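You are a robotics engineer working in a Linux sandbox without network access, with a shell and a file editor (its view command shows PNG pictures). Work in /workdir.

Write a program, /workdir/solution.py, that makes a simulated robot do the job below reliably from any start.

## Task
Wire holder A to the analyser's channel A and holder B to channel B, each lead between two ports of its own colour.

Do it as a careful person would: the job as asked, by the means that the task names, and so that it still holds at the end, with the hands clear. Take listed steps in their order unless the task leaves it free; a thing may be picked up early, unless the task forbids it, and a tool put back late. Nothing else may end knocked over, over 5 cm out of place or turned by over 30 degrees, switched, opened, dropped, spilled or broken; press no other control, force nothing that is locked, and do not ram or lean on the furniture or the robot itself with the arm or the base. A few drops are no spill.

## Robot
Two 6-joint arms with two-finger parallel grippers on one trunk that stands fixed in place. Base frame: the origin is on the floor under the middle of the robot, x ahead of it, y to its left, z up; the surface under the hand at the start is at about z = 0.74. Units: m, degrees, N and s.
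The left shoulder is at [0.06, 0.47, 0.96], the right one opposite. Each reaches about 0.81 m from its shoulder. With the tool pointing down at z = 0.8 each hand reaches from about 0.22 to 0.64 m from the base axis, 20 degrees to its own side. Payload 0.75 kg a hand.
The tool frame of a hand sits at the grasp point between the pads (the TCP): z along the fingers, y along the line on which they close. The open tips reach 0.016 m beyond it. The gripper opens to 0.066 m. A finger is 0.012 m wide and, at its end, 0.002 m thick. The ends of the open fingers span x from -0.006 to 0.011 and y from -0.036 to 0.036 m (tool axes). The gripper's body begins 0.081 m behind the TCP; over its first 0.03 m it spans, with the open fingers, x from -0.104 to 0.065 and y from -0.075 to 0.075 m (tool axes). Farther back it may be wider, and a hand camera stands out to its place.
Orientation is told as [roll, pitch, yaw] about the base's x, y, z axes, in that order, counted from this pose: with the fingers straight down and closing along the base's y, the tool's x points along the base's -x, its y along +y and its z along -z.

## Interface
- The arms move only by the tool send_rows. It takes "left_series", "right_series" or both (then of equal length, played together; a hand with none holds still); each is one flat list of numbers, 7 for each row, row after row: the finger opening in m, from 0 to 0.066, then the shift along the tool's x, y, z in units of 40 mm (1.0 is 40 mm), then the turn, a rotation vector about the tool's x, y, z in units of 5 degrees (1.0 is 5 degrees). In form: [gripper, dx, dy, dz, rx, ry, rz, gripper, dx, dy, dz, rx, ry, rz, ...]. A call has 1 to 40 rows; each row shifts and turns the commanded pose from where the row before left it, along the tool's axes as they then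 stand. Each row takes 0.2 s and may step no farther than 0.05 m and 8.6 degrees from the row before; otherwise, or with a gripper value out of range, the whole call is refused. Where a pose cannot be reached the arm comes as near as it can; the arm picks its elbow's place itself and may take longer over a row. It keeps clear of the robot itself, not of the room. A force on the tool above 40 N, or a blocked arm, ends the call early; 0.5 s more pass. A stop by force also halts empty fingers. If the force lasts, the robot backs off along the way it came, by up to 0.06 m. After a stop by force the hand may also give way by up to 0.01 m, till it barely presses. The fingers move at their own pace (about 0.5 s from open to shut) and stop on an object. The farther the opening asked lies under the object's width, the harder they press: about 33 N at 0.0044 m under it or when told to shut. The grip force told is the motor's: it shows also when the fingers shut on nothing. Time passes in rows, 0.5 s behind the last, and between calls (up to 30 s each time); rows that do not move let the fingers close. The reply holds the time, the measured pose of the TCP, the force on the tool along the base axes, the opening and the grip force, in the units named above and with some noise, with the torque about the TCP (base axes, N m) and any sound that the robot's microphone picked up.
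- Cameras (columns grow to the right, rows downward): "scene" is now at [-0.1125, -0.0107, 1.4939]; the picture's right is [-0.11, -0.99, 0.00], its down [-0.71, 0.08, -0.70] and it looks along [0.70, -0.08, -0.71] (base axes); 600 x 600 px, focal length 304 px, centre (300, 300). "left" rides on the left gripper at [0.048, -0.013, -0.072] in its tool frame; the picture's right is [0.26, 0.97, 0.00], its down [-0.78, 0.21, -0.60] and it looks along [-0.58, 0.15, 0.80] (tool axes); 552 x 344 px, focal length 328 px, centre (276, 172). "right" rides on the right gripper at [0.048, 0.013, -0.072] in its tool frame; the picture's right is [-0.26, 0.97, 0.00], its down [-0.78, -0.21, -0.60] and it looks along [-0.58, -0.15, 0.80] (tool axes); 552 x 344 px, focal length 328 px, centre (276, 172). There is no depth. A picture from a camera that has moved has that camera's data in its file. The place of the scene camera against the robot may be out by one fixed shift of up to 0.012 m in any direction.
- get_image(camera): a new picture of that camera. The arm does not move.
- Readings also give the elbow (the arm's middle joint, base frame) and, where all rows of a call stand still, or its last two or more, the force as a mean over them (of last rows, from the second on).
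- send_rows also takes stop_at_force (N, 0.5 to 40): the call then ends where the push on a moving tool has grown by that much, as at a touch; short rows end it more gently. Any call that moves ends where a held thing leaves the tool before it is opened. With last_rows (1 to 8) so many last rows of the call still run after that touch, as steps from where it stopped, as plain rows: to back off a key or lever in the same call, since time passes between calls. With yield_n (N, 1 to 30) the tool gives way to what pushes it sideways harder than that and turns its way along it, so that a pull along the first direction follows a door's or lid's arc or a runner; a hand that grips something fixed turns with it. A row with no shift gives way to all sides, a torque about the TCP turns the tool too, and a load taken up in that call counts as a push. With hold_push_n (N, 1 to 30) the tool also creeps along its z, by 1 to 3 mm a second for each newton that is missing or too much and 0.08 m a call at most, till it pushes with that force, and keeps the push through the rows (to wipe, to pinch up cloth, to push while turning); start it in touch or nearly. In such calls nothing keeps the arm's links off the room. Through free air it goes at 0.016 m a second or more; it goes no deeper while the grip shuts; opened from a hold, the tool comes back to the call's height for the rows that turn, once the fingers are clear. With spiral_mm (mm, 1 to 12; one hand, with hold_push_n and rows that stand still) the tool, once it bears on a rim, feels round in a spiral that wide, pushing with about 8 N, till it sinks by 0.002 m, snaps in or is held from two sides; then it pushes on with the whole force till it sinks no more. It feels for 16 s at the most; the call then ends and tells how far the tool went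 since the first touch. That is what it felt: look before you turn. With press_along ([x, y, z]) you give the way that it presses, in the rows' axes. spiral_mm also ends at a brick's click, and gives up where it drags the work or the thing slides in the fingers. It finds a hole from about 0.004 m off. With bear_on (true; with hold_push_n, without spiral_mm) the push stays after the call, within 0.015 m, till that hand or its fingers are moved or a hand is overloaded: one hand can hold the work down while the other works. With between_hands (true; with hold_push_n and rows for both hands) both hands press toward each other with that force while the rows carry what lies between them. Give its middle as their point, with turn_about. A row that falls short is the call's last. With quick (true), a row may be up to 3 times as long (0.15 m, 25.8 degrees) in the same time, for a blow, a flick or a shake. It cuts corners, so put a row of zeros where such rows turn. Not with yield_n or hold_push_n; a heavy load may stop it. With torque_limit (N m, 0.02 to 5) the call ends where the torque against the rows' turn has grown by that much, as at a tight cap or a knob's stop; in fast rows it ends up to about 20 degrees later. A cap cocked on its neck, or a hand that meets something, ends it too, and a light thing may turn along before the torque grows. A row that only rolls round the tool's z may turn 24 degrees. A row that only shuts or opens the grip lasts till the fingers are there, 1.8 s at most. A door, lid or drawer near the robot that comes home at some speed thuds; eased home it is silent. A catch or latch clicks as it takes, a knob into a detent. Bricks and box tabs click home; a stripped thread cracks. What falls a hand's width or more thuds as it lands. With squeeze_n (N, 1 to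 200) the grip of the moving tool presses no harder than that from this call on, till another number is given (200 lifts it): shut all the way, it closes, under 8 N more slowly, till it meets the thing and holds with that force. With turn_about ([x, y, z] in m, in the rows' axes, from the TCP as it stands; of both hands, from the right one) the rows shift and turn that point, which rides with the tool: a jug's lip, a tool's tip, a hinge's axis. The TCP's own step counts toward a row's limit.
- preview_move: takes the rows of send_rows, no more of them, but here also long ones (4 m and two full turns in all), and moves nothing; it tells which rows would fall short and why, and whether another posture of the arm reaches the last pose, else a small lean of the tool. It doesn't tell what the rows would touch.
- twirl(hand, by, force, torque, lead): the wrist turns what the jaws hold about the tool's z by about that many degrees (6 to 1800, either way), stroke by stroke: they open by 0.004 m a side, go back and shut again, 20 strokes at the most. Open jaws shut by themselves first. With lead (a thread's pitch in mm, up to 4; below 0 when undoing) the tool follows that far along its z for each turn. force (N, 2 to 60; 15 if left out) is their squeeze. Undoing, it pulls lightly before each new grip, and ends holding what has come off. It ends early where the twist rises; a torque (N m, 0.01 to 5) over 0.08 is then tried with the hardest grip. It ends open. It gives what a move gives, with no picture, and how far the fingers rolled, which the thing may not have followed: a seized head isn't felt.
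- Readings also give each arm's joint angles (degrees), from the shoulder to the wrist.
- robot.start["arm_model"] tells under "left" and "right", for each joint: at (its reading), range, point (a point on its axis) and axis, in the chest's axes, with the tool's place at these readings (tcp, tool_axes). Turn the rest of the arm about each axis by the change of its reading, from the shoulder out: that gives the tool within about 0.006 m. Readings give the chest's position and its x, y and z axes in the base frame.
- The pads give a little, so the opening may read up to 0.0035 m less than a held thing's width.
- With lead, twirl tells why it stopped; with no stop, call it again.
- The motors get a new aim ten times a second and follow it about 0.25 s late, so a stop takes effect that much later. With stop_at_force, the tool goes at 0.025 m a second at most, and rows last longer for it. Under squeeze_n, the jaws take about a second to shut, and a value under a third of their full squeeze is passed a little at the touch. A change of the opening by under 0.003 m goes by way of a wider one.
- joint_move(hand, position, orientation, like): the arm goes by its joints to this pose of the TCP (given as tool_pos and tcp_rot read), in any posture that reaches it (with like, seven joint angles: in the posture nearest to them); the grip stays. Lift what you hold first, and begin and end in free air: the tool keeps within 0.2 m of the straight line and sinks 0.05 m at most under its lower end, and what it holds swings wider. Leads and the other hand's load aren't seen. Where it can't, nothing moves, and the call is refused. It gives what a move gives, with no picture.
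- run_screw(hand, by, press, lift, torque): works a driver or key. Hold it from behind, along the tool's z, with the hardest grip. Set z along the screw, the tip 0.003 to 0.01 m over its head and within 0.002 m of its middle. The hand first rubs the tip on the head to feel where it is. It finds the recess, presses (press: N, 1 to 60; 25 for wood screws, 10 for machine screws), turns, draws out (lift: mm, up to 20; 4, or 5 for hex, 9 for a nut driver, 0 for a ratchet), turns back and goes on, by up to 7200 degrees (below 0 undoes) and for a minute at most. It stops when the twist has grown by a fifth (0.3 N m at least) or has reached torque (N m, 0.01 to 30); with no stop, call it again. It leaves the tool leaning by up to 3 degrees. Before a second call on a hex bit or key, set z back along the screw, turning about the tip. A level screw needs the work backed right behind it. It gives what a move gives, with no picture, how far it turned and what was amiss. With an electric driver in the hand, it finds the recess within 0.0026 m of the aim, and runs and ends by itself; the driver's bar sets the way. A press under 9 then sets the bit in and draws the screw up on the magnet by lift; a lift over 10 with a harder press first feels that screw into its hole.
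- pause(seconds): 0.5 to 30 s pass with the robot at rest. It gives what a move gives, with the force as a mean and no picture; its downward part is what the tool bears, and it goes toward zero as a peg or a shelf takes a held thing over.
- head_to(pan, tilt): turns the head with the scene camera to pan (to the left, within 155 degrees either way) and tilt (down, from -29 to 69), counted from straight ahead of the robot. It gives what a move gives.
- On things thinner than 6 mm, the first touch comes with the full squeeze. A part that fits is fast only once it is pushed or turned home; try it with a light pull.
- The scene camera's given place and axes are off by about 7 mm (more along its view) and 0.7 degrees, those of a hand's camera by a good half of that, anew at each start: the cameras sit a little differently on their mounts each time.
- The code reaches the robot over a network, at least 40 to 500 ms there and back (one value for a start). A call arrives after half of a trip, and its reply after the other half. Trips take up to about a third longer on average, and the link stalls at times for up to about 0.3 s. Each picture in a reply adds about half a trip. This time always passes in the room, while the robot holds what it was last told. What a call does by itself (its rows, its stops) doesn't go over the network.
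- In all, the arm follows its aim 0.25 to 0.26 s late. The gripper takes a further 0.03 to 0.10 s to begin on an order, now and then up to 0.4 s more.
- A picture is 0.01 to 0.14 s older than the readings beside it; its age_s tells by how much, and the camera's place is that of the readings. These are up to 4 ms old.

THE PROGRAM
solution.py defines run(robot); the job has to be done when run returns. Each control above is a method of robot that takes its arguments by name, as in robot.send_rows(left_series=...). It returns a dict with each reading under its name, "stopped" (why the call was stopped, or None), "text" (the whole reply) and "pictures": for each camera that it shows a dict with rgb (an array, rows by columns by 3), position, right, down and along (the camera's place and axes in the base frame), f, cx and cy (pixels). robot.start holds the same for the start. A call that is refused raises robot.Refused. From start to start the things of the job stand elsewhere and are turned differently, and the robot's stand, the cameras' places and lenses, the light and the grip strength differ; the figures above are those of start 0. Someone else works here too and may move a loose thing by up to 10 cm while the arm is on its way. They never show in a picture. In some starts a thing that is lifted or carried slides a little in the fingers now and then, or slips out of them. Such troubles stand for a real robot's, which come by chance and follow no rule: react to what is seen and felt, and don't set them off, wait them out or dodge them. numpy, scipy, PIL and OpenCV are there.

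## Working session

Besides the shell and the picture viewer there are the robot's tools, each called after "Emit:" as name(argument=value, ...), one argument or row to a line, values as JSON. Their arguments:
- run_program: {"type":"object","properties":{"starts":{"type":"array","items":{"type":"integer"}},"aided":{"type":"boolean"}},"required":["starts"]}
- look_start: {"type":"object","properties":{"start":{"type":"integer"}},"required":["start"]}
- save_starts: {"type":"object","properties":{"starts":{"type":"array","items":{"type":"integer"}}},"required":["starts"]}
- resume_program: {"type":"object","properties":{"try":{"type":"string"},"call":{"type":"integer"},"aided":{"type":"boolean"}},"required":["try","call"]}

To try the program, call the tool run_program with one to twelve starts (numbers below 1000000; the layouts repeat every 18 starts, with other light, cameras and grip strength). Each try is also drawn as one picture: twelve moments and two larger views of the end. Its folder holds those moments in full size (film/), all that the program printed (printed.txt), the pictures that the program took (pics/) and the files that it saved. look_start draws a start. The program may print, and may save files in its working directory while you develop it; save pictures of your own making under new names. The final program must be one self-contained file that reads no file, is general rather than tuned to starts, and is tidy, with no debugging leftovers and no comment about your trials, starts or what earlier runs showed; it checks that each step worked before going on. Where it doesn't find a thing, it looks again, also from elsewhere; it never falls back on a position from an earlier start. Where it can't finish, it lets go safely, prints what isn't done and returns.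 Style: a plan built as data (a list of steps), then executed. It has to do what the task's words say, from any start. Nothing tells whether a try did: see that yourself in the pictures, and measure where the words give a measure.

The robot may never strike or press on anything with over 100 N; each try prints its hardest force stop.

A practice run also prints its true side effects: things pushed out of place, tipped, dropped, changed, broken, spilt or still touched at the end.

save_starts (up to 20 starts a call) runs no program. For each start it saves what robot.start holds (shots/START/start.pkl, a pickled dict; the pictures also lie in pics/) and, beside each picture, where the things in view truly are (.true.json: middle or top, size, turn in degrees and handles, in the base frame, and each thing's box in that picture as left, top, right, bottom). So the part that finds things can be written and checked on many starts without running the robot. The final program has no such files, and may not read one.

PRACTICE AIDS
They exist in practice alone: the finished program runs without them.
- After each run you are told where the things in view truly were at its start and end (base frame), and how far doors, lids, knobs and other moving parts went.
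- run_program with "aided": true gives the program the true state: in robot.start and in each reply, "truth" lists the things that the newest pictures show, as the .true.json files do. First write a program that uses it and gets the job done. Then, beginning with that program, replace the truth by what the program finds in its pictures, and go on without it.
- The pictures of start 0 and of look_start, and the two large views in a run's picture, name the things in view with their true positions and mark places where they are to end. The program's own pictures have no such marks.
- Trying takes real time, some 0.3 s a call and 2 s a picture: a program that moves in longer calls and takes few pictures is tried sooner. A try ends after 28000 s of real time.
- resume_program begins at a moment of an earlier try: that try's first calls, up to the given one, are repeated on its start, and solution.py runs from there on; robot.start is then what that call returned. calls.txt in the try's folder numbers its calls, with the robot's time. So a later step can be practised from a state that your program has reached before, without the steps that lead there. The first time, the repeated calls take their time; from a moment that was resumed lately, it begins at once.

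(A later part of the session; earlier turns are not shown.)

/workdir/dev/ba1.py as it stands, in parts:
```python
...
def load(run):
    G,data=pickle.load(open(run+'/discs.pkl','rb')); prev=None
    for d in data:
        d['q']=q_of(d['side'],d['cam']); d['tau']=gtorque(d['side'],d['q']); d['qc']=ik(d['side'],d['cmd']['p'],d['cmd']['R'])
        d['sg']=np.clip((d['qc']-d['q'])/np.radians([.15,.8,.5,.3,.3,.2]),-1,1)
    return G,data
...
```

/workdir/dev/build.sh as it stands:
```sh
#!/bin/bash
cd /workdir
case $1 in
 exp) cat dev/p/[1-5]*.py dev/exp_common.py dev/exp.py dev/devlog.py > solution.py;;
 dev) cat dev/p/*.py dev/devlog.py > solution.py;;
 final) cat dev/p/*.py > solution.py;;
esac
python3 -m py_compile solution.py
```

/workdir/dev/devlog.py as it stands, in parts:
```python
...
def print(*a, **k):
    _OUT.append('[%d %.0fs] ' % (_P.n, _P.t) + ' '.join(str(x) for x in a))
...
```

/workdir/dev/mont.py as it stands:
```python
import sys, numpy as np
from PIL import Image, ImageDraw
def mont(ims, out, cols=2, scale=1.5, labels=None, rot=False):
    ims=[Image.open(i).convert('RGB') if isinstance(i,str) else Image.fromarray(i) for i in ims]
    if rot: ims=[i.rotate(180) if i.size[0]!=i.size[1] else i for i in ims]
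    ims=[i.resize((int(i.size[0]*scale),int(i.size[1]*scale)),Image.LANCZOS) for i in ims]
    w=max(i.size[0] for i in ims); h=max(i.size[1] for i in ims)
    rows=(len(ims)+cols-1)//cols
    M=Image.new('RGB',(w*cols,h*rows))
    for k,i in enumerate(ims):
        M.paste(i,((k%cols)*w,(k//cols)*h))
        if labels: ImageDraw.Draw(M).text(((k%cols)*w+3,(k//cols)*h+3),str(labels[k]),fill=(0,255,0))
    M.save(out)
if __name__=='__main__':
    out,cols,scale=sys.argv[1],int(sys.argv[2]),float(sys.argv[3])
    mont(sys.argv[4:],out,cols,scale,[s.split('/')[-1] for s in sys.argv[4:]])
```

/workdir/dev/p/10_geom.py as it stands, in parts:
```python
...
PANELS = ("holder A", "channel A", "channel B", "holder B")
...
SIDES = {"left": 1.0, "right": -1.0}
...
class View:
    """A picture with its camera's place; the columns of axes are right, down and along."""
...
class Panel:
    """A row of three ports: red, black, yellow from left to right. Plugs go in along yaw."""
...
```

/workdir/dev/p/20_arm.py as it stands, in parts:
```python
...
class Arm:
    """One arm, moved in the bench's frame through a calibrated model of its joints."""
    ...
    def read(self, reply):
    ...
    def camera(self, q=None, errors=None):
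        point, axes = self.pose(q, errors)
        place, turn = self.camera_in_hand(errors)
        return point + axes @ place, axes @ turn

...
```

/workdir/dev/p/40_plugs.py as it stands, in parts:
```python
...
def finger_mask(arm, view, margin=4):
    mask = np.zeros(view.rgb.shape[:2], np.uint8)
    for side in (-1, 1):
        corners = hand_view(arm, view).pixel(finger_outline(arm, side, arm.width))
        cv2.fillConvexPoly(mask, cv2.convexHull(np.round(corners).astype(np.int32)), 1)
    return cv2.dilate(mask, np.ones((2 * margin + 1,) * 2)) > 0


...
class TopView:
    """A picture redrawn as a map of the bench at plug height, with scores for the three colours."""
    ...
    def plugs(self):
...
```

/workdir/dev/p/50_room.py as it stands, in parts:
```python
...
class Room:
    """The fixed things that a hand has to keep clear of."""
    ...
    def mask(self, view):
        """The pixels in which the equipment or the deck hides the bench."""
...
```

```bash
cd /workdir; cut -c1-260 runs/005_start0/out.txt | head -50 | grep -v '^ '; python3 -c "
import pickle
L,N=pickle.load(open('runs/005_start0/log.pkl','rb'))
n,kw,r=L[-1]; print(kw, r['stopped']); print(r['text'])"
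```

```text
[5 12s] left 0 0 10 0.16 3
[7 14s] left 0 45 5 0.26 3
[9 17s] left 0 35 35 0.22 3
[11 20s] left 0 -10 20 0.18 3
[13 23s] left 0 -60 5 0.22 4
[15 26s] left 1 -25 10 0.18 2
[17 29s] left 1 -35 40 0.28 5
[19 32s] left 1 10 30 0.18 3
[21 35s] left 2 -45 35 0.22 3
[24 45s] right 0 0 10 0.16 3
[26 48s] right 0 45 5 0.26 3
[28 50s] right 0 35 35 0.22 3
[30 53s] right 0 -10 20 0.18 2
[32 57s] right 0 -40 35 0.22 4
[34 60s] right 0 -60 5 0.22 4
[36 63s] right 1 -25 10 0.18 3
[38 67s] right 1 10 30 0.22 4
[39 71s] 0.09964491635963668 [array([-0.0158, -0.0005,  0.0031,  0.0249, -0.0357, -0.0689, -0.0017,  0.0007, -0.0007, -0.0002, -0.0077, -0.0008, -0.0017, -0.0009, -0.0029]), array([-0.0062,  0.0045,  0.0031, -0.0083,  0.0267, -0.0416, -0.0001, -0.0019,  0.0006
[41 77s] Plug(colour='yellow', middle=array([0.405, 0.327, 0.746]), yaw=np.float64(1.5707963267948966), score=np.float64(0.6561191749368978))
[43 79s] Plug(colour='yellow', middle=array([0.407, 0.314, 0.746]), yaw=np.float64(-1.4835298641951802), score=np.float64(0.9850413027906689))
Traceback (most recent call last):
<run_path>.Setback: the left arm was stopped on its way

{'left_series': [0.026, -0.11422771408752731, -0.08414319389221955, -0.18797200296577335, 1.0250942099909965, 0.054542510278565715, 0.9760372581771378, 0.026, -0.010541389333948537, -0.002362653702994664, 0.03544739611635192, 0.7867199606439346, -0.06694513056875659, 1.0766426558010251, 0.026, -0.011222218869725183, -0.0007875625715941078, 0.035231260065718105, 0.7868048763580505, -0.06846051637091617, 1.0774672031967376, 0.026, -0.011771246785204765, 0.0007135181321886766, 0.034817337199768594, 0.7868850667084073, -0.07009216193343518, 1.0783415474166451, 0.026, -0.012199369943712497, 0.002100675307985106, 0.03421549094656203, 0.7869774540640576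, -0.07186045481488082, 1.0792568869056909, 0.026, -0.012525950001119541, 0.0033290195035140394, 0.03343732921258364, 0.7871096992292493, -0.07379685934499293, 1.08020383375111, 0.026, -0.038734958152159805, 0.014382884617230196, 0.05163761029258551, 0.7636065759979239, -0.07382010705309466, 1.0478974688239502, 0.026, -0.013006821957220764, 0.005088128714796453, 0.03140618014103431, 0.7877036458624537, -0.07837674485626636, 1.0821406693410653, 0.026, -0.01326464205669959, 0.005470008941498752, 0.030182667890103064, 0.788367384677877, -0.0811794453993656, 1.0830875441048353, 0.026, -0.01363727267960611, 0.005371052311381571, 0.02883899503715609, 0.7896892784661363, -0.08283332607917344, 1.0359884192556876, 0.026, -0.014253556217295894, 0.004544040830825485, 0.027382592855141746, 0.7919779710616395, -0.08517960037230436, 1.0847187746705658, 0.026, -0.015196998955163332, 0.002790942493800433, 0.025805211158946222, 0.7956901349142361, -0.09010308483429372, 1.0852340773158358, 0.026, -0.01658013705281746, -0.0004936065189846566, 0.02406398236915818, 0.8023259708874312, -0.09612297234886046, 1.085370805059457, 0.026, -0.01822391665207733, -0.006240417676545414, 0.022049746076929316, 0.8141513065061426, -0.10284658715043404, 1.0849588159618955, 0.026, -0.018967671646378016, -0.01567317495670056, 0.019559844034263234, 0.8342658736706655, -0.10769048204946541, 1.0839004563306176, 0.026, 0.18756002786044415, -0.14555696612021818, -0.036615851753314756, 0.8579206453171583, 1.407483409172441, 0.1924456434830978, 0.026, 0.18747596953338538, -0.15017674884742435, -0.0024535667686924416, 0.8579206453171583, 1.407483409172441, 0.1924456434830978, 0.026, 0.1831341091841985, -0.15219804241562823, 0.03168546946021696, 0.8579206453171583, 1.407483409172441, 0.1924456434830978, 0.026, 0.17462535161133408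, -0.15157852734201605, 0.06508649368492123, 0.8579206453171583, 1.407483409172441, 0.1924456434830978, 0.026, 0.1621278432382187, -0.14833117430928483, 0.09705019428989209, 0.8579206453171583, 1.407483409172441, 0.1924456434830978, 0.026, 0.14590324229160873, -0.14252397260064428, 0.12690735266201314, 0.8579206453171583, 1.407483409172441, 0.1924456434830978, 0.026, 0.12629124050739063, -0.1342785066196519, 0.1540328545079074, 0.8579206453171583, 1.407483409172441, 0.1924456434830978, 0.026, -0.03940605902361183, -0.021842253311926924, -0.09708960025040576, 0.14925309243335458, -0.35789304154872614, 0.744668793022035, 0.026, -0.04378804637028924, -0.02039275164349941, -0.09551468300621797, 0.14925309243335458, -0.35789304154872614, 0.744668793022035, 0.026, -0.07713473884261031, 0.030310882585464733, -0.05880687330355744, 0.2577422910844024, -0.5747125757999708, 1.4131208126275845, 0.026, -0.09792022256136905, 0.14302309610217917, -0.15148936743923877, -0.9635273381789174, -1.1500680027234382, 0.3223749492099871, 0.026, -0.10775447760429176, 0.15770899243622638, -0.12849066391469224, -0.9635273381789174, -1.1500680027234382, 0.3223749492099871, 0.026, -0.11478745139293721, 0.17061119320679966, -0.10348268554462667, -0.9635273381789174, -1.1500680027234382, 0.3223749492099871, 0.026, -0.11889320226955447, 0.18149865467585677, -0.07691325800671055, -0.9635273381789174, -1.1500680027234382, 0.3223749492099871, 0.026, -0.11999820727113349, 0.19017641167115082, -0.049258168336439465, -0.9635273381789174, -1.1500680027234382, 0.3223749492099871, 0.026, -0.11808267872806187, 0.19648906888844894, -0.021012644860122123, -0.9635273381789174, -1.1500680027234382, 0.3223749492099871, 0.026, 0.10775952513894901, -0.018261507938091007, 0.13030332303133174, 0.9463175860480414, 0.07091350425188066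, 1.0188388605993228, 0.026, 0.0359130112900622, -0.01847690416571387, -0.00013126345328878753, 0.8442463025215978, 3.554969980560397e-05, 1.078565220399291, 0.026, 0.034083717775150985, -0.013044626003697792, -0.0011174620459703795, 0.8268503366244895, -0.006013800570966091, 1.0811779044417633, 0.026, 0.032168496893205036, -0.010494112659530964, -0.0016531642651731397, 0.8158070300648939, -0.012058219662653127, 1.0831264154637206, 0.026, 0.030480253675358605, -0.009634300736342504, -0.0018411726434449558, 0.8085818199161052, -0.017279093486894003, 1.084539663711969, 0.026, 0.02902684382227237, -0.009755711724331031, -0.0017490387450258254, 0.8036618793305955, -0.021626852455273207, 1.085531211326076, 0.026, 0.02774734255872341, -0.010446890057633955, -0.001423361663816861, 0.8001446057369979, -0.026920682214141484, 1.1341668609674838]} None
time: 83.4
left_tool_pos: [0.4009, 0.3204, 0.7811]
left_tcp_rot: [-0.9, -27.6, -14.6]
left_ft_force: [0.2, -1.3, -1.6]
left_torque: [0.13, -0.14, 0.09]
left_gripper_width: 0.0262
left_gripper_force: 0.0
left_joint angles: [26.0, 17.8, 0.0, 136.1, -104.9, 4.5, 115.1]
left_elbow: [0.1936, 0.4053, 1.2245]
left hand out of reach, approached as far as the arm can: row 17 (row 17: the arm can't take that pose from this posture; short by 0.008 m and 7.0 degrees)
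right_tool_pos: [0.2565, -0.4988, 1.0649]
right_tcp_rot: [0.0, -1.1, -0.1]
right_ft_force: [1.0, 0.8, -0.6]
right_torque: [-0.03, -0.1, -0.07]
right_gripper_width: 0.0663
right_gripper_force: 0.1
right_joint angles: [-8.6, -31.2, 0.0, 117.9, 0.2, 92.2, -8.5]
right_elbow: [-0.0429, -0.4558, 1.25]
left joints allow a turn about the tool's z of: [290.0, -80.0]
chest position: [-0.0, -0.0002, 0.9599]
chest axes: [[1.0, 0.0, 0.0], [0.0, 1.0, 0.0], [0.0, 0.0, 1.0]]
head pan, tilt: [-6.5, 45.5]
```

```bash
cd /workdir; cat > dev/L.py <<'EOF'
import sys,pickle,glob,time,os
os.environ['OMP_NUM_THREADS']='1'
sys.path.insert(0,'/workdir/dev')
for f in sorted(glob.glob('/workdir/dev/p/*.py')): exec(compile(open(f).read(),f,'exec'))
from mont import mont
from PIL import Image
np.set_printoptions(precision=4,suppress=True,linewidth=200)
class Rb: pass
class Run:
    def __init__(s,path):
        s.log,s.notes=pickle.load(open(f'/workdir/runs/{path}/log.pkl','rb')); s.path=path
        rb=Rb(); rb.start=s.log[0][2]; s.arms={k:Arm(rb,k) for k in SIDES}
        s.pics={n:kw for n,t,kw in s.notes if t=='pic'}
        s.cals=[(n,kw) for n,t,kw in s.notes if t=='cal']
        if s.cals: s.setcal(s.cals[0][1])
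    def setcal(s,kw):
        s.panels=[Panel(nm,m,y) for nm,(m,y) in zip(PANELS,kw['panels'])]; s.room=Room(s.panels)
        for a,e in zip(s.arms.values(),kw['errors']): a.errors=e
    def view(s,n):
        c=[kw for m,kw in s.cals if m<=n]
        if s.cals: s.setcal(c[-1] if c else s.cals[0][1])
        k=s.pics[n]; a=s.arms[k['side']]; a.q=k['q']; a.width=k['width']
        return a,View(cv2.imdecode(k['rgb'],1)[...,::-1].copy(),*a.camera(),327.7,np.array([275.5,171.5]))
    def truth(s,n): return [(t['name'],t['centre'],t.get('tilt')) for t in s.log[n][2].get('truth',[]) if 'plug' in t['name']]
EOF
python3 - <<'EOF'
import sys; sys.path.insert(0,'dev')
from L import *
r=Run('005_start0'); ims=[]
for n in (41,43):
    a,v=r.view(n); m=finger_mask(a,v)|r.room.mask(v); c=np.array([.405,.32,.746]); t=TopView(v,m,c-.12,c+.12); print(t.plugs())
    o=v.rgb.copy(); o[m]=o[m]//2+np.array([0,0,80],np.uint8); ims+=[o,cv2.resize(np.hstack([t.image,t.scores*255]).astype(np.uint8),(552,276))]
mont(ims,'/tmp/a.png',2,1.2)
EOF
```

```text
[Plug(colour='red', middle=array([0.368, 0.387, 0.746]), yaw=np.float64(1.5271630954950384), score=np.float64(0.9583711218646648)), Plug(colour='yellow', middle=array([0.405, 0.327, 0.746]), yaw=np.float64(-1.5707963267948966), score=np.float64(0.6560763317635255))]
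[Plug(colour='red', middle=array([0.368, 0.387, 0.746]), yaw=np.float64(1.5707963267948966), score=np.float64(0.8761753986119968)), Plug(colour='yellow', middle=array([0.407, 0.314, 0.746]), yaw=np.float64(-1.4835298641951802), score=np.float64(0.9852525818551707))]
```

View /tmp/a.png

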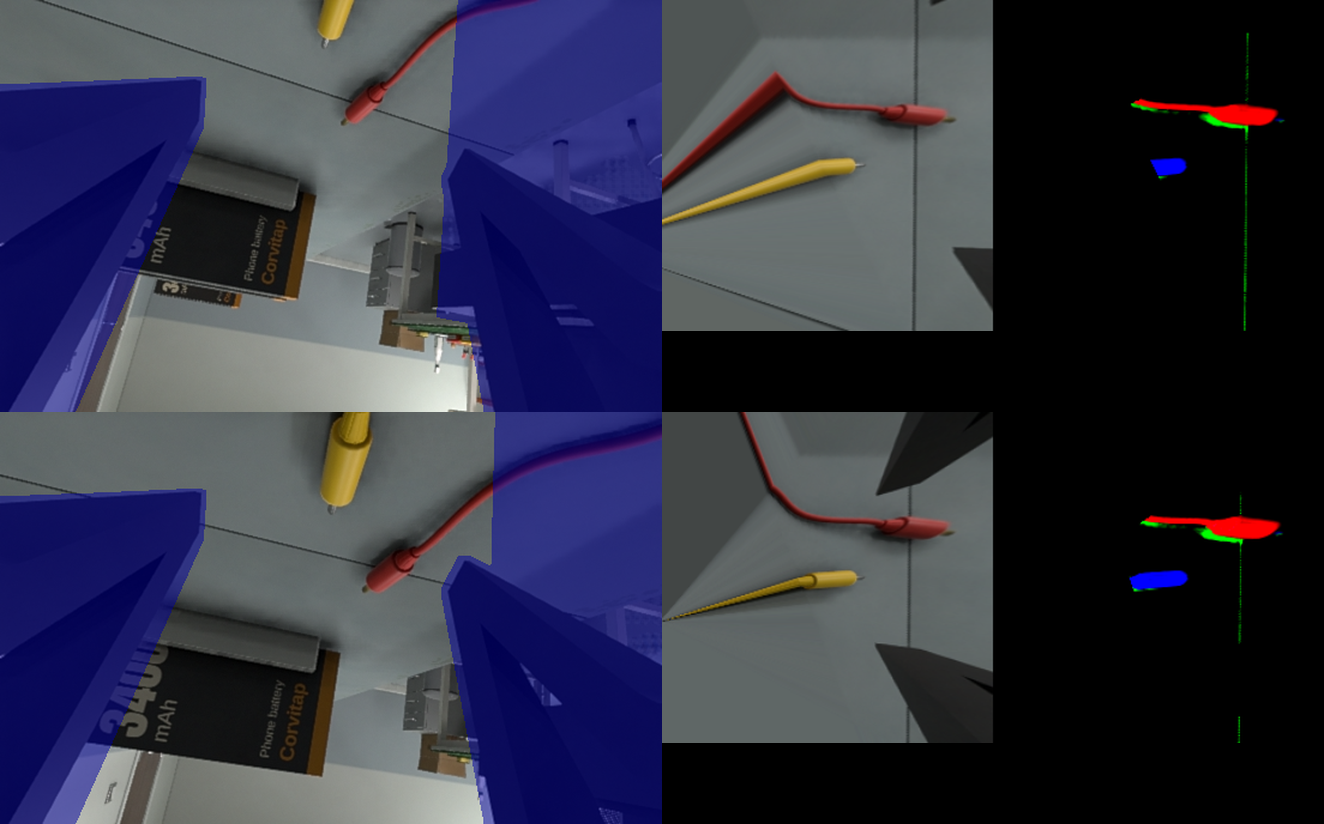

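```bash
cd /workdir/dev; wc -l p/* *.py build.sh; cat p/10_geom.py p/20_arm.py
```

```text
  157 p/10_geom.py
  133 p/20_arm.py
  157 p/30_ports.py
  118 p/40_plugs.py
   59 p/50_room.py
   24 L.py
   16 ba0.py
   62 ba1.py
   26 ba2.py
   41 base.py
   41 devlog.py
   63 discs0.py
   25 exp.py
   57 exp_common.py
   18 fr0.py
   28 kin.py
   29 kin0.py
   16 mont.py
   17 rect0.py
   21 scene0.py
   19 t_cal.py
    8 build.sh
 1135 total
import itertools
from dataclasses import dataclass, field

import cv2
import numpy as np
from scipy.optimize import least_squares
from scipy.spatial.transform import Rotation

# The bench and the equipment (metres).
TABLE_Z = 0.74
PORT_Z = TABLE_Z + 0.042
PORT_PITCH = 0.04
DISC_RADIUS = 0.0124
COLOURS = ("red", "black", "yellow")
PANELS = ("holder A", "channel A", "channel B", "holder B")
PLUG_RADIUS = 0.006
HALF_BODY = 0.014
BOOT_LENGTH = 0.010
PIN_LENGTH = {"red": 0.016, "black": 0.016, "yellow": 0.014}
PLUG_Z = TABLE_Z + PLUG_RADIUS

# The robot. Joint angles are kept in radians, each counted about a +y or +z axis.
SIDES = {"left": 1.0, "right": -1.0}
ELBOW_OFFSET, UPPER_ARM, FOREARM, HAND = 0.0595, 0.3, 0.3, 0.1997
JOINT_LOW = np.radians([-150, -95, 12, -150, 14, -170])
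JOINT_HIGH = np.radians([150, 67.5, 172, 150, 122, 170])
LAG_UP = np.radians([0.10, 0.45, 0.28, 0.15, 0.2, 0.12])
LAG_DOWN = np.radians([0.10, 0.85, 0.28, 0.15, 0.2, 0.12])
LAG_MOST = np.radians([0.25, 1.4, 0.7, 0.5, 0.5, 0.4])
WIDE_OPEN = 0.066
FINGER_HEEL = np.array([0.008, 0.0, 0.016])
TOOL_DOWN = np.diag([-1.0, 1.0, -1.0])
UP = np.array([0.0, 0.0, 1.0])


# ---------------------------------------------------------------- geometry

def rot_x(a):
    c, s = np.cos(a), np.sin(a)
    return np.array([[1.0, 0, 0], [0, c, -s], [0, s, c]])


def rot_y(a):
    c, s = np.cos(a), np.sin(a)
    return np.array([[c, 0, s], [0, 1.0, 0], [-s, 0, c]])


def rot_z(a):
    c, s = np.cos(a), np.sin(a)
    return np.array([[c, -s, 0], [s, c, 0], [0, 0, 1.0]])


def turn_by(vector):
    return cv2.Rodrigues(np.asarray(vector, float))[0]


def turn_between(a, b):
    """The rotation vector, in the axes of a, that turns a into b."""
    return Rotation.from_matrix(a.T @ b).as_rotvec()


def heading(yaw):
    return np.array([np.cos(yaw), np.sin(yaw), 0.0])


def wrap(angle):
    return (angle + np.pi) % (2 * np.pi) - np.pi


def unit(v):
    return v / np.linalg.norm(v, axis=-1, keepdims=True)


def distance(a, b):
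    return float(np.linalg.norm(np.asarray(a) - b))


def tool_axes(yaw, tilt, roll=0.0):
    """Fingers tilted forward from straight down, rolled about the heading, then turned to it."""
    return rot_z(yaw) @ rot_x(roll) @ rot_y(-tilt) @ TOOL_DOWN


def tool_angles(axes):
    """The yaw, tilt and roll that tool_axes takes."""
    yaw, roll, pitch = Rotation.from_matrix(axes @ TOOL_DOWN).as_euler("ZXY")
    return np.array([yaw, -pitch, roll])


def forward(shoulder, q):
    upper = rot_z(q[0]) @ rot_y(q[1])
    fore = upper @ rot_y(q[2])
    axes = fore @ rot_z(q[3]) @ rot_y(q[4]) @ rot_z(q[5])
    return shoulder + upper @ [ELBOW_OFFSET, 0, UPPER_ARM] + FOREARM * fore[:, 2] + HAND * axes[:, 2], axes


def inverse(shoulder, point, axes):
    """Joint angles (elbow up) for a tool pose, or None beyond the arm's length."""
    wrist = point - HAND * axes[:, 2] - shoulder
    link, bend = np.hypot(ELBOW_OFFSET, UPPER_ARM), np.arctan2(ELBOW_OFFSET, UPPER_ARM)
    cosine = (wrist @ wrist - link ** 2 - FOREARM ** 2) / (2 * link * FOREARM)
    if abs(cosine) > 1:
        return None
    elbow = np.arccos(cosine)
    waist = np.arctan2(wrist[1], wrist[0])
    lift = np.arctan2(np.hypot(*wrist[:2]), wrist[2]) - bend
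    lift -= np.arctan2(FOREARM * np.sin(elbow), link + FOREARM * cosine)
    m = (rot_z(waist) @ rot_y(lift + elbow + bend)).T @ axes
    return np.array([waist, lift, elbow + bend, np.arctan2(m[1, 2], m[0, 2]),
                     np.arccos(np.clip(m[2, 2], -1, 1)), np.arctan2(m[2, 1], -m[2, 0])])


@dataclass
class View:
    """A picture with its camera's place; the columns of axes are right, down and along."""
    rgb: np.ndarray
    place: np.ndarray
    axes: np.ndarray
    focal: float
    centre: np.ndarray

    def local(self, points):
        return (np.asarray(points) - self.place) @ self.axes

    def pixel(self, points):
        p = self.local(points)
        return p[..., :2] / np.maximum(p[..., 2:], 1e-3) * self.focal + self.centre

    def ray(self, pixels):
        p = (np.asarray(pixels, float) - self.centre) / self.focal
        return p @ self.axes[:, :2].T + self.axes[:, 2]

    def at_height(self, pixels, z):
        ray = self.ray(pixels)
        return self.place + ray * ((z - self.place[2]) / ray[..., 2:])

    def shows(self, points, margin=0):
        p = self.pixel(points)
        return np.all((p >= margin) & (p <= np.array(self.rgb.shape[1::-1]) - 1 - margin), axis=-1)


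def view_of(picture):
    axes = np.stack([picture["right"], picture["down"], picture["along"]], axis=1)
    return View(picture["rgb"], np.array(picture["position"], float), axes, picture["f"],
                np.array([picture["cx"], picture["cy"]]) - 0.5)


@dataclass
class Panel:
    """A row of three ports: red, black, yellow from left to right. Plugs go in along yaw."""
    name: str
    middle: np.ndarray
    yaw: float

    def port(self, colour):
        return self.middle + (COLOURS.index(colour) - 1) * PORT_PITCH * heading(self.yaw - np.pi / 2)


# ---------------------------------------------------------------- the arms

class Setback(Exception):
    """A step did not work; the plan is made anew from what is seen."""


class Arm:
    """One arm, moved in the bench's frame through a calibrated model of its joints."""

    def __init__(self, robot, side):
        self.robot, self.side, self.sign = robot, side, SIDES[side]
        self.shoulder = np.array([0.06, 0.47 * self.sign, 0.96])
        self.errors = np.zeros(15)  # joint offsets, camera shift, camera turn, shoulder shift
        along = unit(np.array([-0.5767, 0.1528 * self.sign, 0.8025]))
        right = unit(np.array([0.1528 * self.sign, 0.5767, 0.0]))
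        self.mount = np.stack([right, np.cross(along, right), along], axis=1)
        self.mount_place = np.array([0.0483, -0.0129 * self.sign, -0.0725])
        self.grip = WIDE_OPEN
        self.lag = np.zeros(6)  # how far the command is ahead of each joint
        self.read(robot.start)

    def read(self, reply):
        self.reply = reply
        axes = Rotation.from_euler("xyz", reply[self.side + "_tcp_rot"], degrees=True).as_matrix() @ TOOL_DOWN
        self.q = inverse(self.shoulder, np.array(reply[self.side + "_tool_pos"]), axes)
        if self.q is None:
            mirror = [-self.sign, 1, 1, -self.sign, 1, -self.sign]
            self.q = np.radians(np.delete(reply[self.side + "_joint angles"], 2)) * mirror
        self.width = reply[self.side + "_gripper_width"]
        self.force = np.array(reply[self.side + "_ft_force"])

    def pose(self, q=None, errors=None):
        e = self.errors if errors is None else errors
        return forward(self.shoulder + e[12:], (self.q if q is None else q) + e[:6])

    def camera_in_hand(self, errors=None):
        e = self.errors if errors is None else errors
        return self.mount_place + e[6:9], turn_by(e[9:12]) @ self.mount

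    def camera(self, q=None, errors=None):
        point, axes = self.pose(q, errors)
        place, turn = self.camera_in_hand(errors)
        return point + axes @ place, axes @ turn

    def solve(self, point, axes):
        """The joint readings for a true pose, or None where it is out of reach."""
        q = inverse(self.shoulder + self.errors[12:], np.asarray(point), axes)
        if q is None:
            return None
        q = q - self.errors[:6]
        return q if np.all((q > JOINT_LOW) & (q < JOINT_HIGH)) else None

    def picture(self):
        view = view_of(self.robot.get_image(camera=self.side)["pictures"][self.side])
        view.place, view.axes = self.camera()
        return view

    def send(self, commands, grips, touching=False, **options):
        """Play commanded joint angles as rows, and note how far each joint stays behind."""
        point, axes = forward(self.shoulder, self.q + self.lag)
        rows = []
        for command, grip in zip(commands, grips):
            goal, goal_axes = forward(self.shoulder, command)
            turn = turn_between(axes, goal_axes)
            parts = int(max(distance(goal, point) / 0.048, np.degrees(np.linalg.norm(turn)) / 8.3)) + 1
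            for _ in range(parts):
                rows.append([grip, *(axes.T @ (goal - point) / parts / 0.04), *(np.degrees(turn) / parts / 5)])
                axes = axes @ turn_by(turn / parts)
            point = goal
        self.grip = grips[-1]
        for first in range(0, len(rows), 40):
            series = [float(v) for row in rows[first:first + 40] for v in row]
            self.read(self.robot.send_rows(**{self.side + "_series": series}, **options))
            if self.reply["stopped"] or "out of reach" in self.reply["text"]:
                self.lag = np.zeros(6)
                return False
        self.lag = wrap(commands[-1] - self.q)
        if not touching:
            self.lag = np.clip(self.lag, -LAG_MOST, LAG_MOST)
        return True

    def follow(self, targets, grip=None, rest=0, touching=False, **options):
        """Pass through joint readings, leading each joint by what its friction takes away."""
        q, lag, commands = self.q, self.lag, []
        for target in targets:
            step = target - q
            moving = np.abs(step) > np.radians(0.03)
            lead = np.where(step > 0, np.maximum(lag, LAG_UP), np.minimum(lag, -LAG_DOWN))
            q, lag = np.where(moving, target, q), np.where(moving, lead, lag)
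            commands.append(q + lag)
        commands += commands[-1:] * rest
        return self.send(commands, [self.grip if grip is None else grip] * len(commands), touching, **options)

    def line(self, point, axes, start=None, step=0.03):
        """Joint readings along a straight way to a pose, or None if it leaves the arm's reach."""
        start = self.q if start is None else start
        goal = self.solve(point, axes)
        if goal is None:
            return None
        origin, origin_axes = self.pose(start)
        before = tool_angles(origin_axes)
        change = wrap(tool_angles(axes) - before)
        by_joints = (goal[0] - goal[5]) - (start[0] - start[5])
        change[0] += 2 * np.pi * np.round((by_joints - change[0]) / (2 * np.pi))
        count = int(max(distance(point, origin) / step, np.linalg.norm(change) / (step * 4))) + 1
        way = []
        for t in np.arange(1, count + 1) / count:
            q = self.solve(origin + t * (point - origin), tool_axes(*(before + t * change)))
            way.append(start + t * (goal - start) if q is None else q)
        return way

    def move(self, *poses, step=0.03, grip=None, rest=0, **options):
        """Go through poses in free air."""
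        way = [self.q]
        for point, axes in poses:
            part = self.line(point, axes, way[-1], step)
            if part is None:
                raise Setback(f"the {self.side} arm cannot reach its goal")
            way += part
        if not self.follow(way[1:], grip, rest, **options):
            raise Setback(f"the {self.side} arm was stopped on its way")

    def settle(self, point, axes, tolerance=0.0006, tries=5):
        """Correct the rest of the way to a pose that is nearly reached."""
        for _ in range(tries):
            if distance(self.pose()[0], point) < tolerance:
                return
            self.move((point, axes))

    def set_grip(self, opening, rest=3, **options):
        self.send([self.q + self.lag] * rest, [opening] * rest, touching=True, **options)
```

```bash
cd /workdir/dev; cat p/30_ports.py p/40_plugs.py p/50_room.py
```

```text
# ---------------------------------------------------------------- seeing the ports

def sample(image, pixels):
    """Bilinear samples of an image at an array of pixel positions."""
    pixels = np.asarray(pixels, np.float32)
    grid = pixels if pixels.ndim == 3 else pixels.reshape(1, -1, 2)
    values = cv2.remap(image, grid[..., 0], grid[..., 1], cv2.INTER_LINEAR, borderMode=cv2.BORDER_REPLICATE)
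    return values.reshape(pixels.shape[:-1] + image.shape[2:])


def bright_colour_masks(image):
    r, g, b = image.transpose(2, 0, 1)
    return {"red": (r > 1.5 * g) & (r > 1.5 * b) & (r > 40),
            "yellow": (g > 1.4 * b) & (r > 1.4 * b) & (r < 1.5 * g) & (r > 50)}


def find_panels(view):
    """The rows of three ports in the scene picture, from left to right."""
    image = view.rgb.astype(np.float32)
    grey = image.mean(axis=2)
    spots = {}
    for colour, mask in bright_colour_masks(image).items():
        _, _, stats, middles = cv2.connectedComponentsWithStats(mask.astype(np.uint8))
        spots[colour] = [m for m, s in zip(middles[1:], stats[1:]) if 3 <= s[4] <= 80 and s[2] < 13]
    rows = []
    for red, yellow in itertools.product(spots["red"], spots["yellow"]):
        left, right = view.at_height([red, yellow], PORT_Z)
        span = right - left
        gap, black, other_gap = sample(grey, red + np.outer([0.25, 0.5, 0.75], yellow - red))
        if (abs(np.linalg.norm(span) - 2 * PORT_PITCH) < 0.01 and span[1] < -0.06 and left[0] < 0.75
                and black < 0.65 * min(gap, other_gap)):
            rows.append((left + right) / 2)
    if len(rows) != len(PANELS):
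        return None
    rows.sort(key=lambda middle: -middle[1])
    span = rows[-1] - rows[0]
    return [Panel(name, middle, np.arctan2(span[0], -span[1])) for name, middle in zip(PANELS, rows)]


def refine_disc(image, contour):
    """The middle of a whole, dark-on-light elliptic disc to a fraction of a pixel, else None."""
    middle, size, angle = cv2.fitEllipse(contour)
    if min(size) < 6 or max(size) > 130 or abs(cv2.contourArea(contour) / (np.pi * np.prod(size) / 4) - 1) > 0.05:
        return None
    turn = rot_z(np.radians(angle))[:2, :2]
    round_it = np.linspace(0, 2 * np.pi, 32, endpoint=False)
    circle = np.stack([np.cos(round_it), np.sin(round_it)], axis=1)
    rim, outward = (circle * size / 2) @ turn.T + middle, unit((circle / size) @ turn.T)
    if rim.min() < 4 or np.any(rim.max(axis=0) > np.array(image.shape[1::-1]) - 5):
        return None
    across = np.linspace(-3, 3.5, 27)
    profiles = sample(image, rim[:, None] + outward[:, None] * across[:, None])
    inside, outside = np.median(profiles[:, 0], axis=0), np.median(profiles[:, -1], axis=0)
    if outside.mean() < 1.15 * inside.mean() or outside.min() < 0.65 * outside.max():
        return None
    share = (profiles - inside) @ (outside - inside) / np.sum((outside - inside) ** 2)
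    clean = (np.abs(share[:, 0]) < 0.25) & (np.abs(share[:, -1] - 1) < 0.25)
    if clean.mean() < 0.85:
        return None
    share = share[clean]
    share = (share - share[:, :1]) / (share[:, -1:] - share[:, :1])
    depth = across[-1] - (share[:, 1:] + share[:, :-1]).sum(axis=1) / 2 * (across[1] - across[0])
    edge = rim[clean] + outward[clean] * depth[:, None]
    middle, size, angle = cv2.fitEllipse(edge.astype(np.float32))
    radii = np.linalg.norm((edge - middle) @ rot_z(np.radians(angle))[:2, :2] / size, axis=1)
    return np.array(middle) if radii.std() * min(size) < 0.3 else None


def find_discs(view):
    """The colour and pixel of every port that a hand picture shows whole."""
    image = view.rgb.astype(np.float32)
    smooth = cv2.GaussianBlur(image, (0, 0), 0.7)
    grey = smooth.mean(axis=2)
    masks = bright_colour_masks(smooth)
    masks["black"] = ((grey < 0.5 * cv2.dilate(grey, np.ones((25, 25))))
                      & (smooth[..., :2].max(axis=2) < 1.4 * smooth[..., 2] + 6))
    discs = []
    for colour, mask in masks.items():
        for contour in cv2.findContours(mask.astype(np.uint8), cv2.RETR_EXTERNAL, cv2.CHAIN_APPROX_NONE)[0]:
            middle = refine_disc(image, contour) if 25 < len(contour) < 450 else None
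            if middle is not None:
                discs.append((colour, middle))
    return discs


def disc_pixel(place, axes, focal, centre, panel, colour):
    """Where the middle of a port's ellipse lies in a picture."""
    middle = (panel.port(colour) - place) @ axes
    side, up = heading(panel.yaw + np.pi / 2) @ axes, axes[2]
    pole = middle * middle[2] - DISC_RADIUS ** 2 * (side * side[2] + up * up[2])
    return pole[:2] / max(pole[2], 1e-6) * focal + centre


def match_discs(view, panels, slack):
    """Tell which port each disc is, allowing for one common shift of up to slack pixels."""
    discs = find_discs(view)
    expected = {c: np.array([disc_pixel(view.place, view.axes, view.focal, view.centre, p, c) for p in panels])
                for c in COLOURS}
    best, least = [], (0, 0.0)
    for colour, pixel in discs:
        for shift in pixel - expected[colour]:
            if np.linalg.norm(shift) > slack:
                continue
            gaps = [np.linalg.norm(expected[c] + shift - p, axis=1) for c, p in discs]
            pairs = [(int(g.argmin()), c, p) for g, (c, p) in zip(gaps, discs) if g.min() < min(12, slack)]
            if (-len(pairs), np.linalg.norm(shift)) < least:
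                best, least = pairs, (-len(pairs), np.linalg.norm(shift))
    return best


class Calibration:
    """Fits both arms' joint and camera errors, and the panels' places, to all ports seen so far."""

    ARM_SPREAD = np.r_[np.radians([1, 0.4, 0.4, 3, 3, 3]), [0.005] * 3, np.radians([0.35] * 3), [0.005] * 3]

    def __init__(self, arms, panels):
        self.arms, self.panels = arms, panels
        self.rough = np.array([[*p.middle[:2], p.yaw] for p in panels])
        self.sightings = []
        self.misfit = np.inf

    def add(self, arm, view, slack):
        pairs = match_discs(view, self.panels, slack)
        if len(pairs) >= (2 if slack > 12 else 1):
            self.sightings.append((arm, arm.q.copy(), view.focal, view.centre, pairs))
        return pairs

    def unpack(self, values):
        places = self.rough + values[30:].reshape(-1, 3)
        panels = [Panel(name, np.array([x, y, PORT_Z]), yaw) for name, (x, y, yaw) in zip(PANELS, places)]
        return {arm: values[15 * i:15 * i + 15] for i, arm in enumerate(self.arms)}, panels

    def residuals(self, values):
        errors, panels = self.unpack(values)
        parts = [errors[arm] / self.ARM_SPREAD for arm in self.arms]
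        parts.append((values[30:].reshape(-1, 3) / [0.015, 0.015, 0.05]).ravel())
        analyser = heading(panels[1].yaw) @ (panels[2].middle - panels[1].middle)
        parts.append([analyser / 0.0003, (panels[1].yaw - panels[2].yaw) / 0.001])
        for arm, q, focal, centre, pairs in self.sightings:
            place, axes = arm.camera(q, errors[arm])
            parts += [(disc_pixel(place, axes, focal, centre, panels[i], c) - p) / 0.3 for i, c, p in pairs]
        return np.concatenate(parts)

    def fit(self):
        places = np.array([[*p.middle[:2], p.yaw] for p in self.panels]) - self.rough
        values = np.concatenate([arm.errors for arm in self.arms] + [places.ravel()])
        for scale in ((30.0, 3.0) if self.misfit > 1 else (3.0,)):
            result = least_squares(self.residuals, values, loss="cauchy", f_scale=scale, x_scale=0.01,
                                   max_nfev=15, ftol=1e-4)
            values = result.x
        errors, panels = self.unpack(values)
        for arm in self.arms:
            arm.errors = errors[arm].copy()
        self.panels[:] = panels
        self.misfit = 0.3 * np.median(np.abs(result.fun[44:]))


# ---------------------------------------------------------------- seeing the plugs

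def finger_outline(arm, side, opening):
    """Corners, in the tool frame, of a hull around one finger."""
    stations = [(0.016, -0.0022, 0.008, 0.002), (-0.02, -0.010, 0.0165, 0.02), (-0.055, -0.018, 0.0245, 0.04)]
    return np.array([[x, side * (opening / 2 + y), z] for z, back, front, thick in stations
                     for x in (back, front) for y in (0.0, thick * (x == back) + 0.75 * thick * (x == front))])


def hand_view(arm, view):
    """The same picture with its camera placed in the tool frame."""
    return View(view.rgb, *arm.camera_in_hand(), view.focal, view.centre)


def finger_mask(arm, view, margin=4):
    mask = np.zeros(view.rgb.shape[:2], np.uint8)
    for side in (-1, 1):
        corners = hand_view(arm, view).pixel(finger_outline(arm, side, arm.width))
        cv2.fillConvexPoly(mask, cv2.convexHull(np.round(corners).astype(np.int32)), 1)
    return cv2.dilate(mask, np.ones((2 * margin + 1,) * 2)) > 0


def colour_scores(image, bench):
    """Per pixel, from 0 to 1, how much it looks like each lead; bench is the bare bench's colour."""
    r, g, b = np.moveaxis((image + 4) / (bench + 4), -1, 0)
    redness, yellowness = (r - g) / (r + g), (g - b) / (g + b)
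    red = np.clip((redness - np.maximum(yellowness, 0) - 0.1) / 0.25, 0, 1)
    yellow = np.clip((yellowness - 0.1) / 0.25, 0, 1) * (redness > -0.05)
    black = np.clip((0.68 - np.maximum(r, g)) / 0.2, 0, 1) * (1 - np.maximum(red, yellow))
    return np.stack([red, black, yellow], axis=-1).astype(np.float32)


@dataclass
class Plug:
    """A plug lying on the bench: the middle of its body and the way its pin points."""
    colour: str
    middle: np.ndarray
    yaw: float
    score: float = 0.0

    def at(self, along, across=0.0):
        along, across = np.broadcast_arrays(along, across)
        return (self.middle + np.multiply.outer(along, heading(self.yaw))
                + np.multiply.outer(across, heading(self.yaw + np.pi / 2)))


class TopView:
    """A picture redrawn as a map of the bench at plug height, with scores for the three colours."""

    CELL = 0.001

    def __init__(self, view, hidden, low, high):
        self.view, self.low = view, np.array(low[:2], float)
        x, y = np.meshgrid(*(np.arange(a, b, self.CELL) for a, b in zip(low[:2], high[:2])), indexing="ij")
        points = np.stack([x, y, np.full_like(x, PLUG_Z)], axis=-1)
        pixels = view.pixel(points)
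        self.image = sample(view.rgb.astype(np.float32), pixels)
        self.known = view.shows(points, 1) & (sample(hidden.astype(np.float32), pixels) < 0.1)
        self.scores = colour_scores(self.image, self.bare_bench()) * self.known[..., None]

    def bare_bench(self):
        """The bench's colour under each cell, with leads and their shadows taken out."""
        if not self.known.any():
            return np.full(3, 100.0)
        colour = np.median(self.image[self.known], axis=0)
        light = np.where(self.known, (self.image / colour).min(axis=2), 1.0).astype(np.float32)
        coarse = np.clip(light[::3, ::3] * 128, 0, 255).astype(np.uint8)
        coarse = cv2.morphologyEx(cv2.medianBlur(coarse, 3), cv2.MORPH_CLOSE, np.ones((7, 7)))
        smooth = cv2.GaussianBlur(np.minimum(coarse / 128.0, 1.5), (0, 0), 1.5)
        return colour * cv2.resize(smooth, light.shape[::-1])[..., None]

    def cell(self, points):
        return ((np.asarray(points)[..., :2] - self.low) / self.CELL)[..., ::-1]

    def score(self, colour, points):
        return sample(np.ascontiguousarray(self.scores[..., COLOURS.index(colour)]), self.cell(points))

    def seen(self, points):
        padded = np.pad(self.known.astype(np.float32), 1)
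        return sample(padded, self.cell(points) + 1) > 0.9

    def plugs(self):
        found = []
        core = cv2.getStructuringElement(cv2.MORPH_ELLIPSE, (9, 9)).astype(np.float32)
        for index, colour in enumerate(COLOURS):
            solid = cv2.filter2D(self.scores[..., index], -1, core / core.sum()) > 0.72
            count, labels = cv2.connectedComponents(solid.astype(np.uint8))
            for label in range(1, count):
                cells = np.argwhere(labels == label)
                if 25 < len(cells) < 900:
                    plug = self.match(colour, cells * self.CELL + self.low)
                    if plug.score > 0.6:
                        found.append(plug)
        return found

    def match(self, colour, spots):
        """The best fit of a plug's outline near a thick patch of its colour."""
        def patch(alongs, acrosses):
            return np.array(list(itertools.product(alongs, acrosses))) / 1000

        parts = [(1.0, patch(range(-12, 13, 3), (-4, 0, 4))), (-0.5, patch(range(-12, 13, 3), (-8.5, 8.5))),
                 (0.3, patch((-17, -20, -23, -26), (0,))), (-0.3, patch((17.5, 20), (-4.5, 4.5))),
                 (-0.2, patch((-20, -23), (-6.5, 6.5))), (-0.15, patch((20, 24, 34, 37), (0,)))]
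        shape = np.vstack([points for _, points in parts])
        weights = np.concatenate([np.full(len(points), w / len(points)) for w, points in parts])
        middles = spots[np.linspace(0, len(spots) - 1, 40).astype(int)]
        yaws = np.radians(np.arange(0, 360, 10))
        for _ in range(2):
            turned = np.stack([shape @ rot_z(yaw)[:2, :2].T for yaw in yaws])
            points = (middles[:, None, None] + turned).reshape(-1, len(shape), 2)
            fits = (self.score(colour, points) @ weights).reshape(len(middles), len(yaws))
            i, j = np.unravel_index(fits.argmax(), fits.shape)
            plug = Plug(colour, np.r_[middles[i], PLUG_Z], wrap(yaws[j]), fits[i, j] / 1.3)
            middles = middles[i] + patch(np.arange(-3, 4), np.arange(-3, 4))
            yaws = yaws[j] + np.radians(np.arange(-10, 11, 2.5))
        return plug


# ---------------------------------------------------------------- keeping clear

def hand_points(opening):
    """Points, in the tool frame, on the outside of the fingers, the gripper's body and the wrist."""
    half = opening / 2
    blocks = [((-0.002, 0.008), (-half - 0.002, half + 0.002), (0.016,)),
              ((-0.010, 0.016), (-half - 0.016, half + 0.016), (-0.02,)),
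              ((-0.018, 0.025), (-half - 0.032, half + 0.032), (-0.055,)),
              ((-0.03, 0.035), (-0.075, -0.04, 0.0, 0.04, 0.075), (-0.081, -0.125)),
              ((-0.104, -0.065), (-0.03, 0.03), (-0.081, -0.13)),
              ((0.065,), (-0.03, 0.03), (-0.062, -0.11)),
              ((-0.04, 0.04), (-0.04, 0.04), (-0.17, -0.23))]
    return np.array([point for block in blocks for point in itertools.product(*block)])


def box_distance(points, low, high):
    outside = np.maximum(np.array(low) - points, points - high)
    return np.linalg.norm(np.maximum(outside, 0), axis=-1) + np.minimum(outside.max(axis=-1), 0)


class Room:
    """The fixed things that a hand has to keep clear of."""

    DECK = ((-1.0, -0.6, 0.0), (0.175, 0.6, 0.84))

    def __init__(self, panels):
        self.panels = panels

    def boxes(self):
        """Holders and analyser as (origin, axes, low corner, high corner)."""
        holder_a, channel_a, channel_b, holder_b = self.panels
        width = distance(channel_a.middle, channel_b.middle) / 2 + 0.064
        shapes = [(holder_a.middle, holder_a.yaw, 0.066, 0.1, 0.048),
                  ((channel_a.middle + channel_b.middle) / 2, channel_a.yaw, width, 0.16, 0.076),
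                  (holder_b.middle, holder_b.yaw, 0.066, 0.1, 0.048)]
        return [(origin, rot_z(yaw), (0.0, -half, -0.042), (depth, half, top))
                for origin, yaw, half, depth, top in shapes]

    def distance(self, points):
        """How far points are from the equipment and from the robot's deck."""
        gaps = [box_distance((points - origin) @ axes, low, high) for origin, axes, low, high in self.boxes()]
        return np.min(gaps + [box_distance(points, *self.DECK)], axis=0)

    def clearance(self, point, axes, opening):
        points = point + hand_points(opening) @ axes.T
        return min(self.distance(points).min(), points[8:, 2].min() - TABLE_Z)

    def mask(self, view):
        """The pixels in which the equipment or the deck hides the bench."""
        mask = np.zeros(view.rgb.shape[:2], np.uint8)
        for origin, axes, low, high in self.boxes() + [(np.zeros(3), np.eye(3), *self.DECK)]:
            edges = np.array(list(itertools.product(*(np.linspace(a, b, 9) for a, b in zip(low, high)))))
            points = origin + edges @ axes.T
            points = points[view.local(points)[:, 2] > 0.02]
            if len(points):
                cv2.fillConvexPoly(mask, cv2.convexHull(np.round(view.pixel(points)).astype(np.int32)), 1)
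        return mask > 0
```

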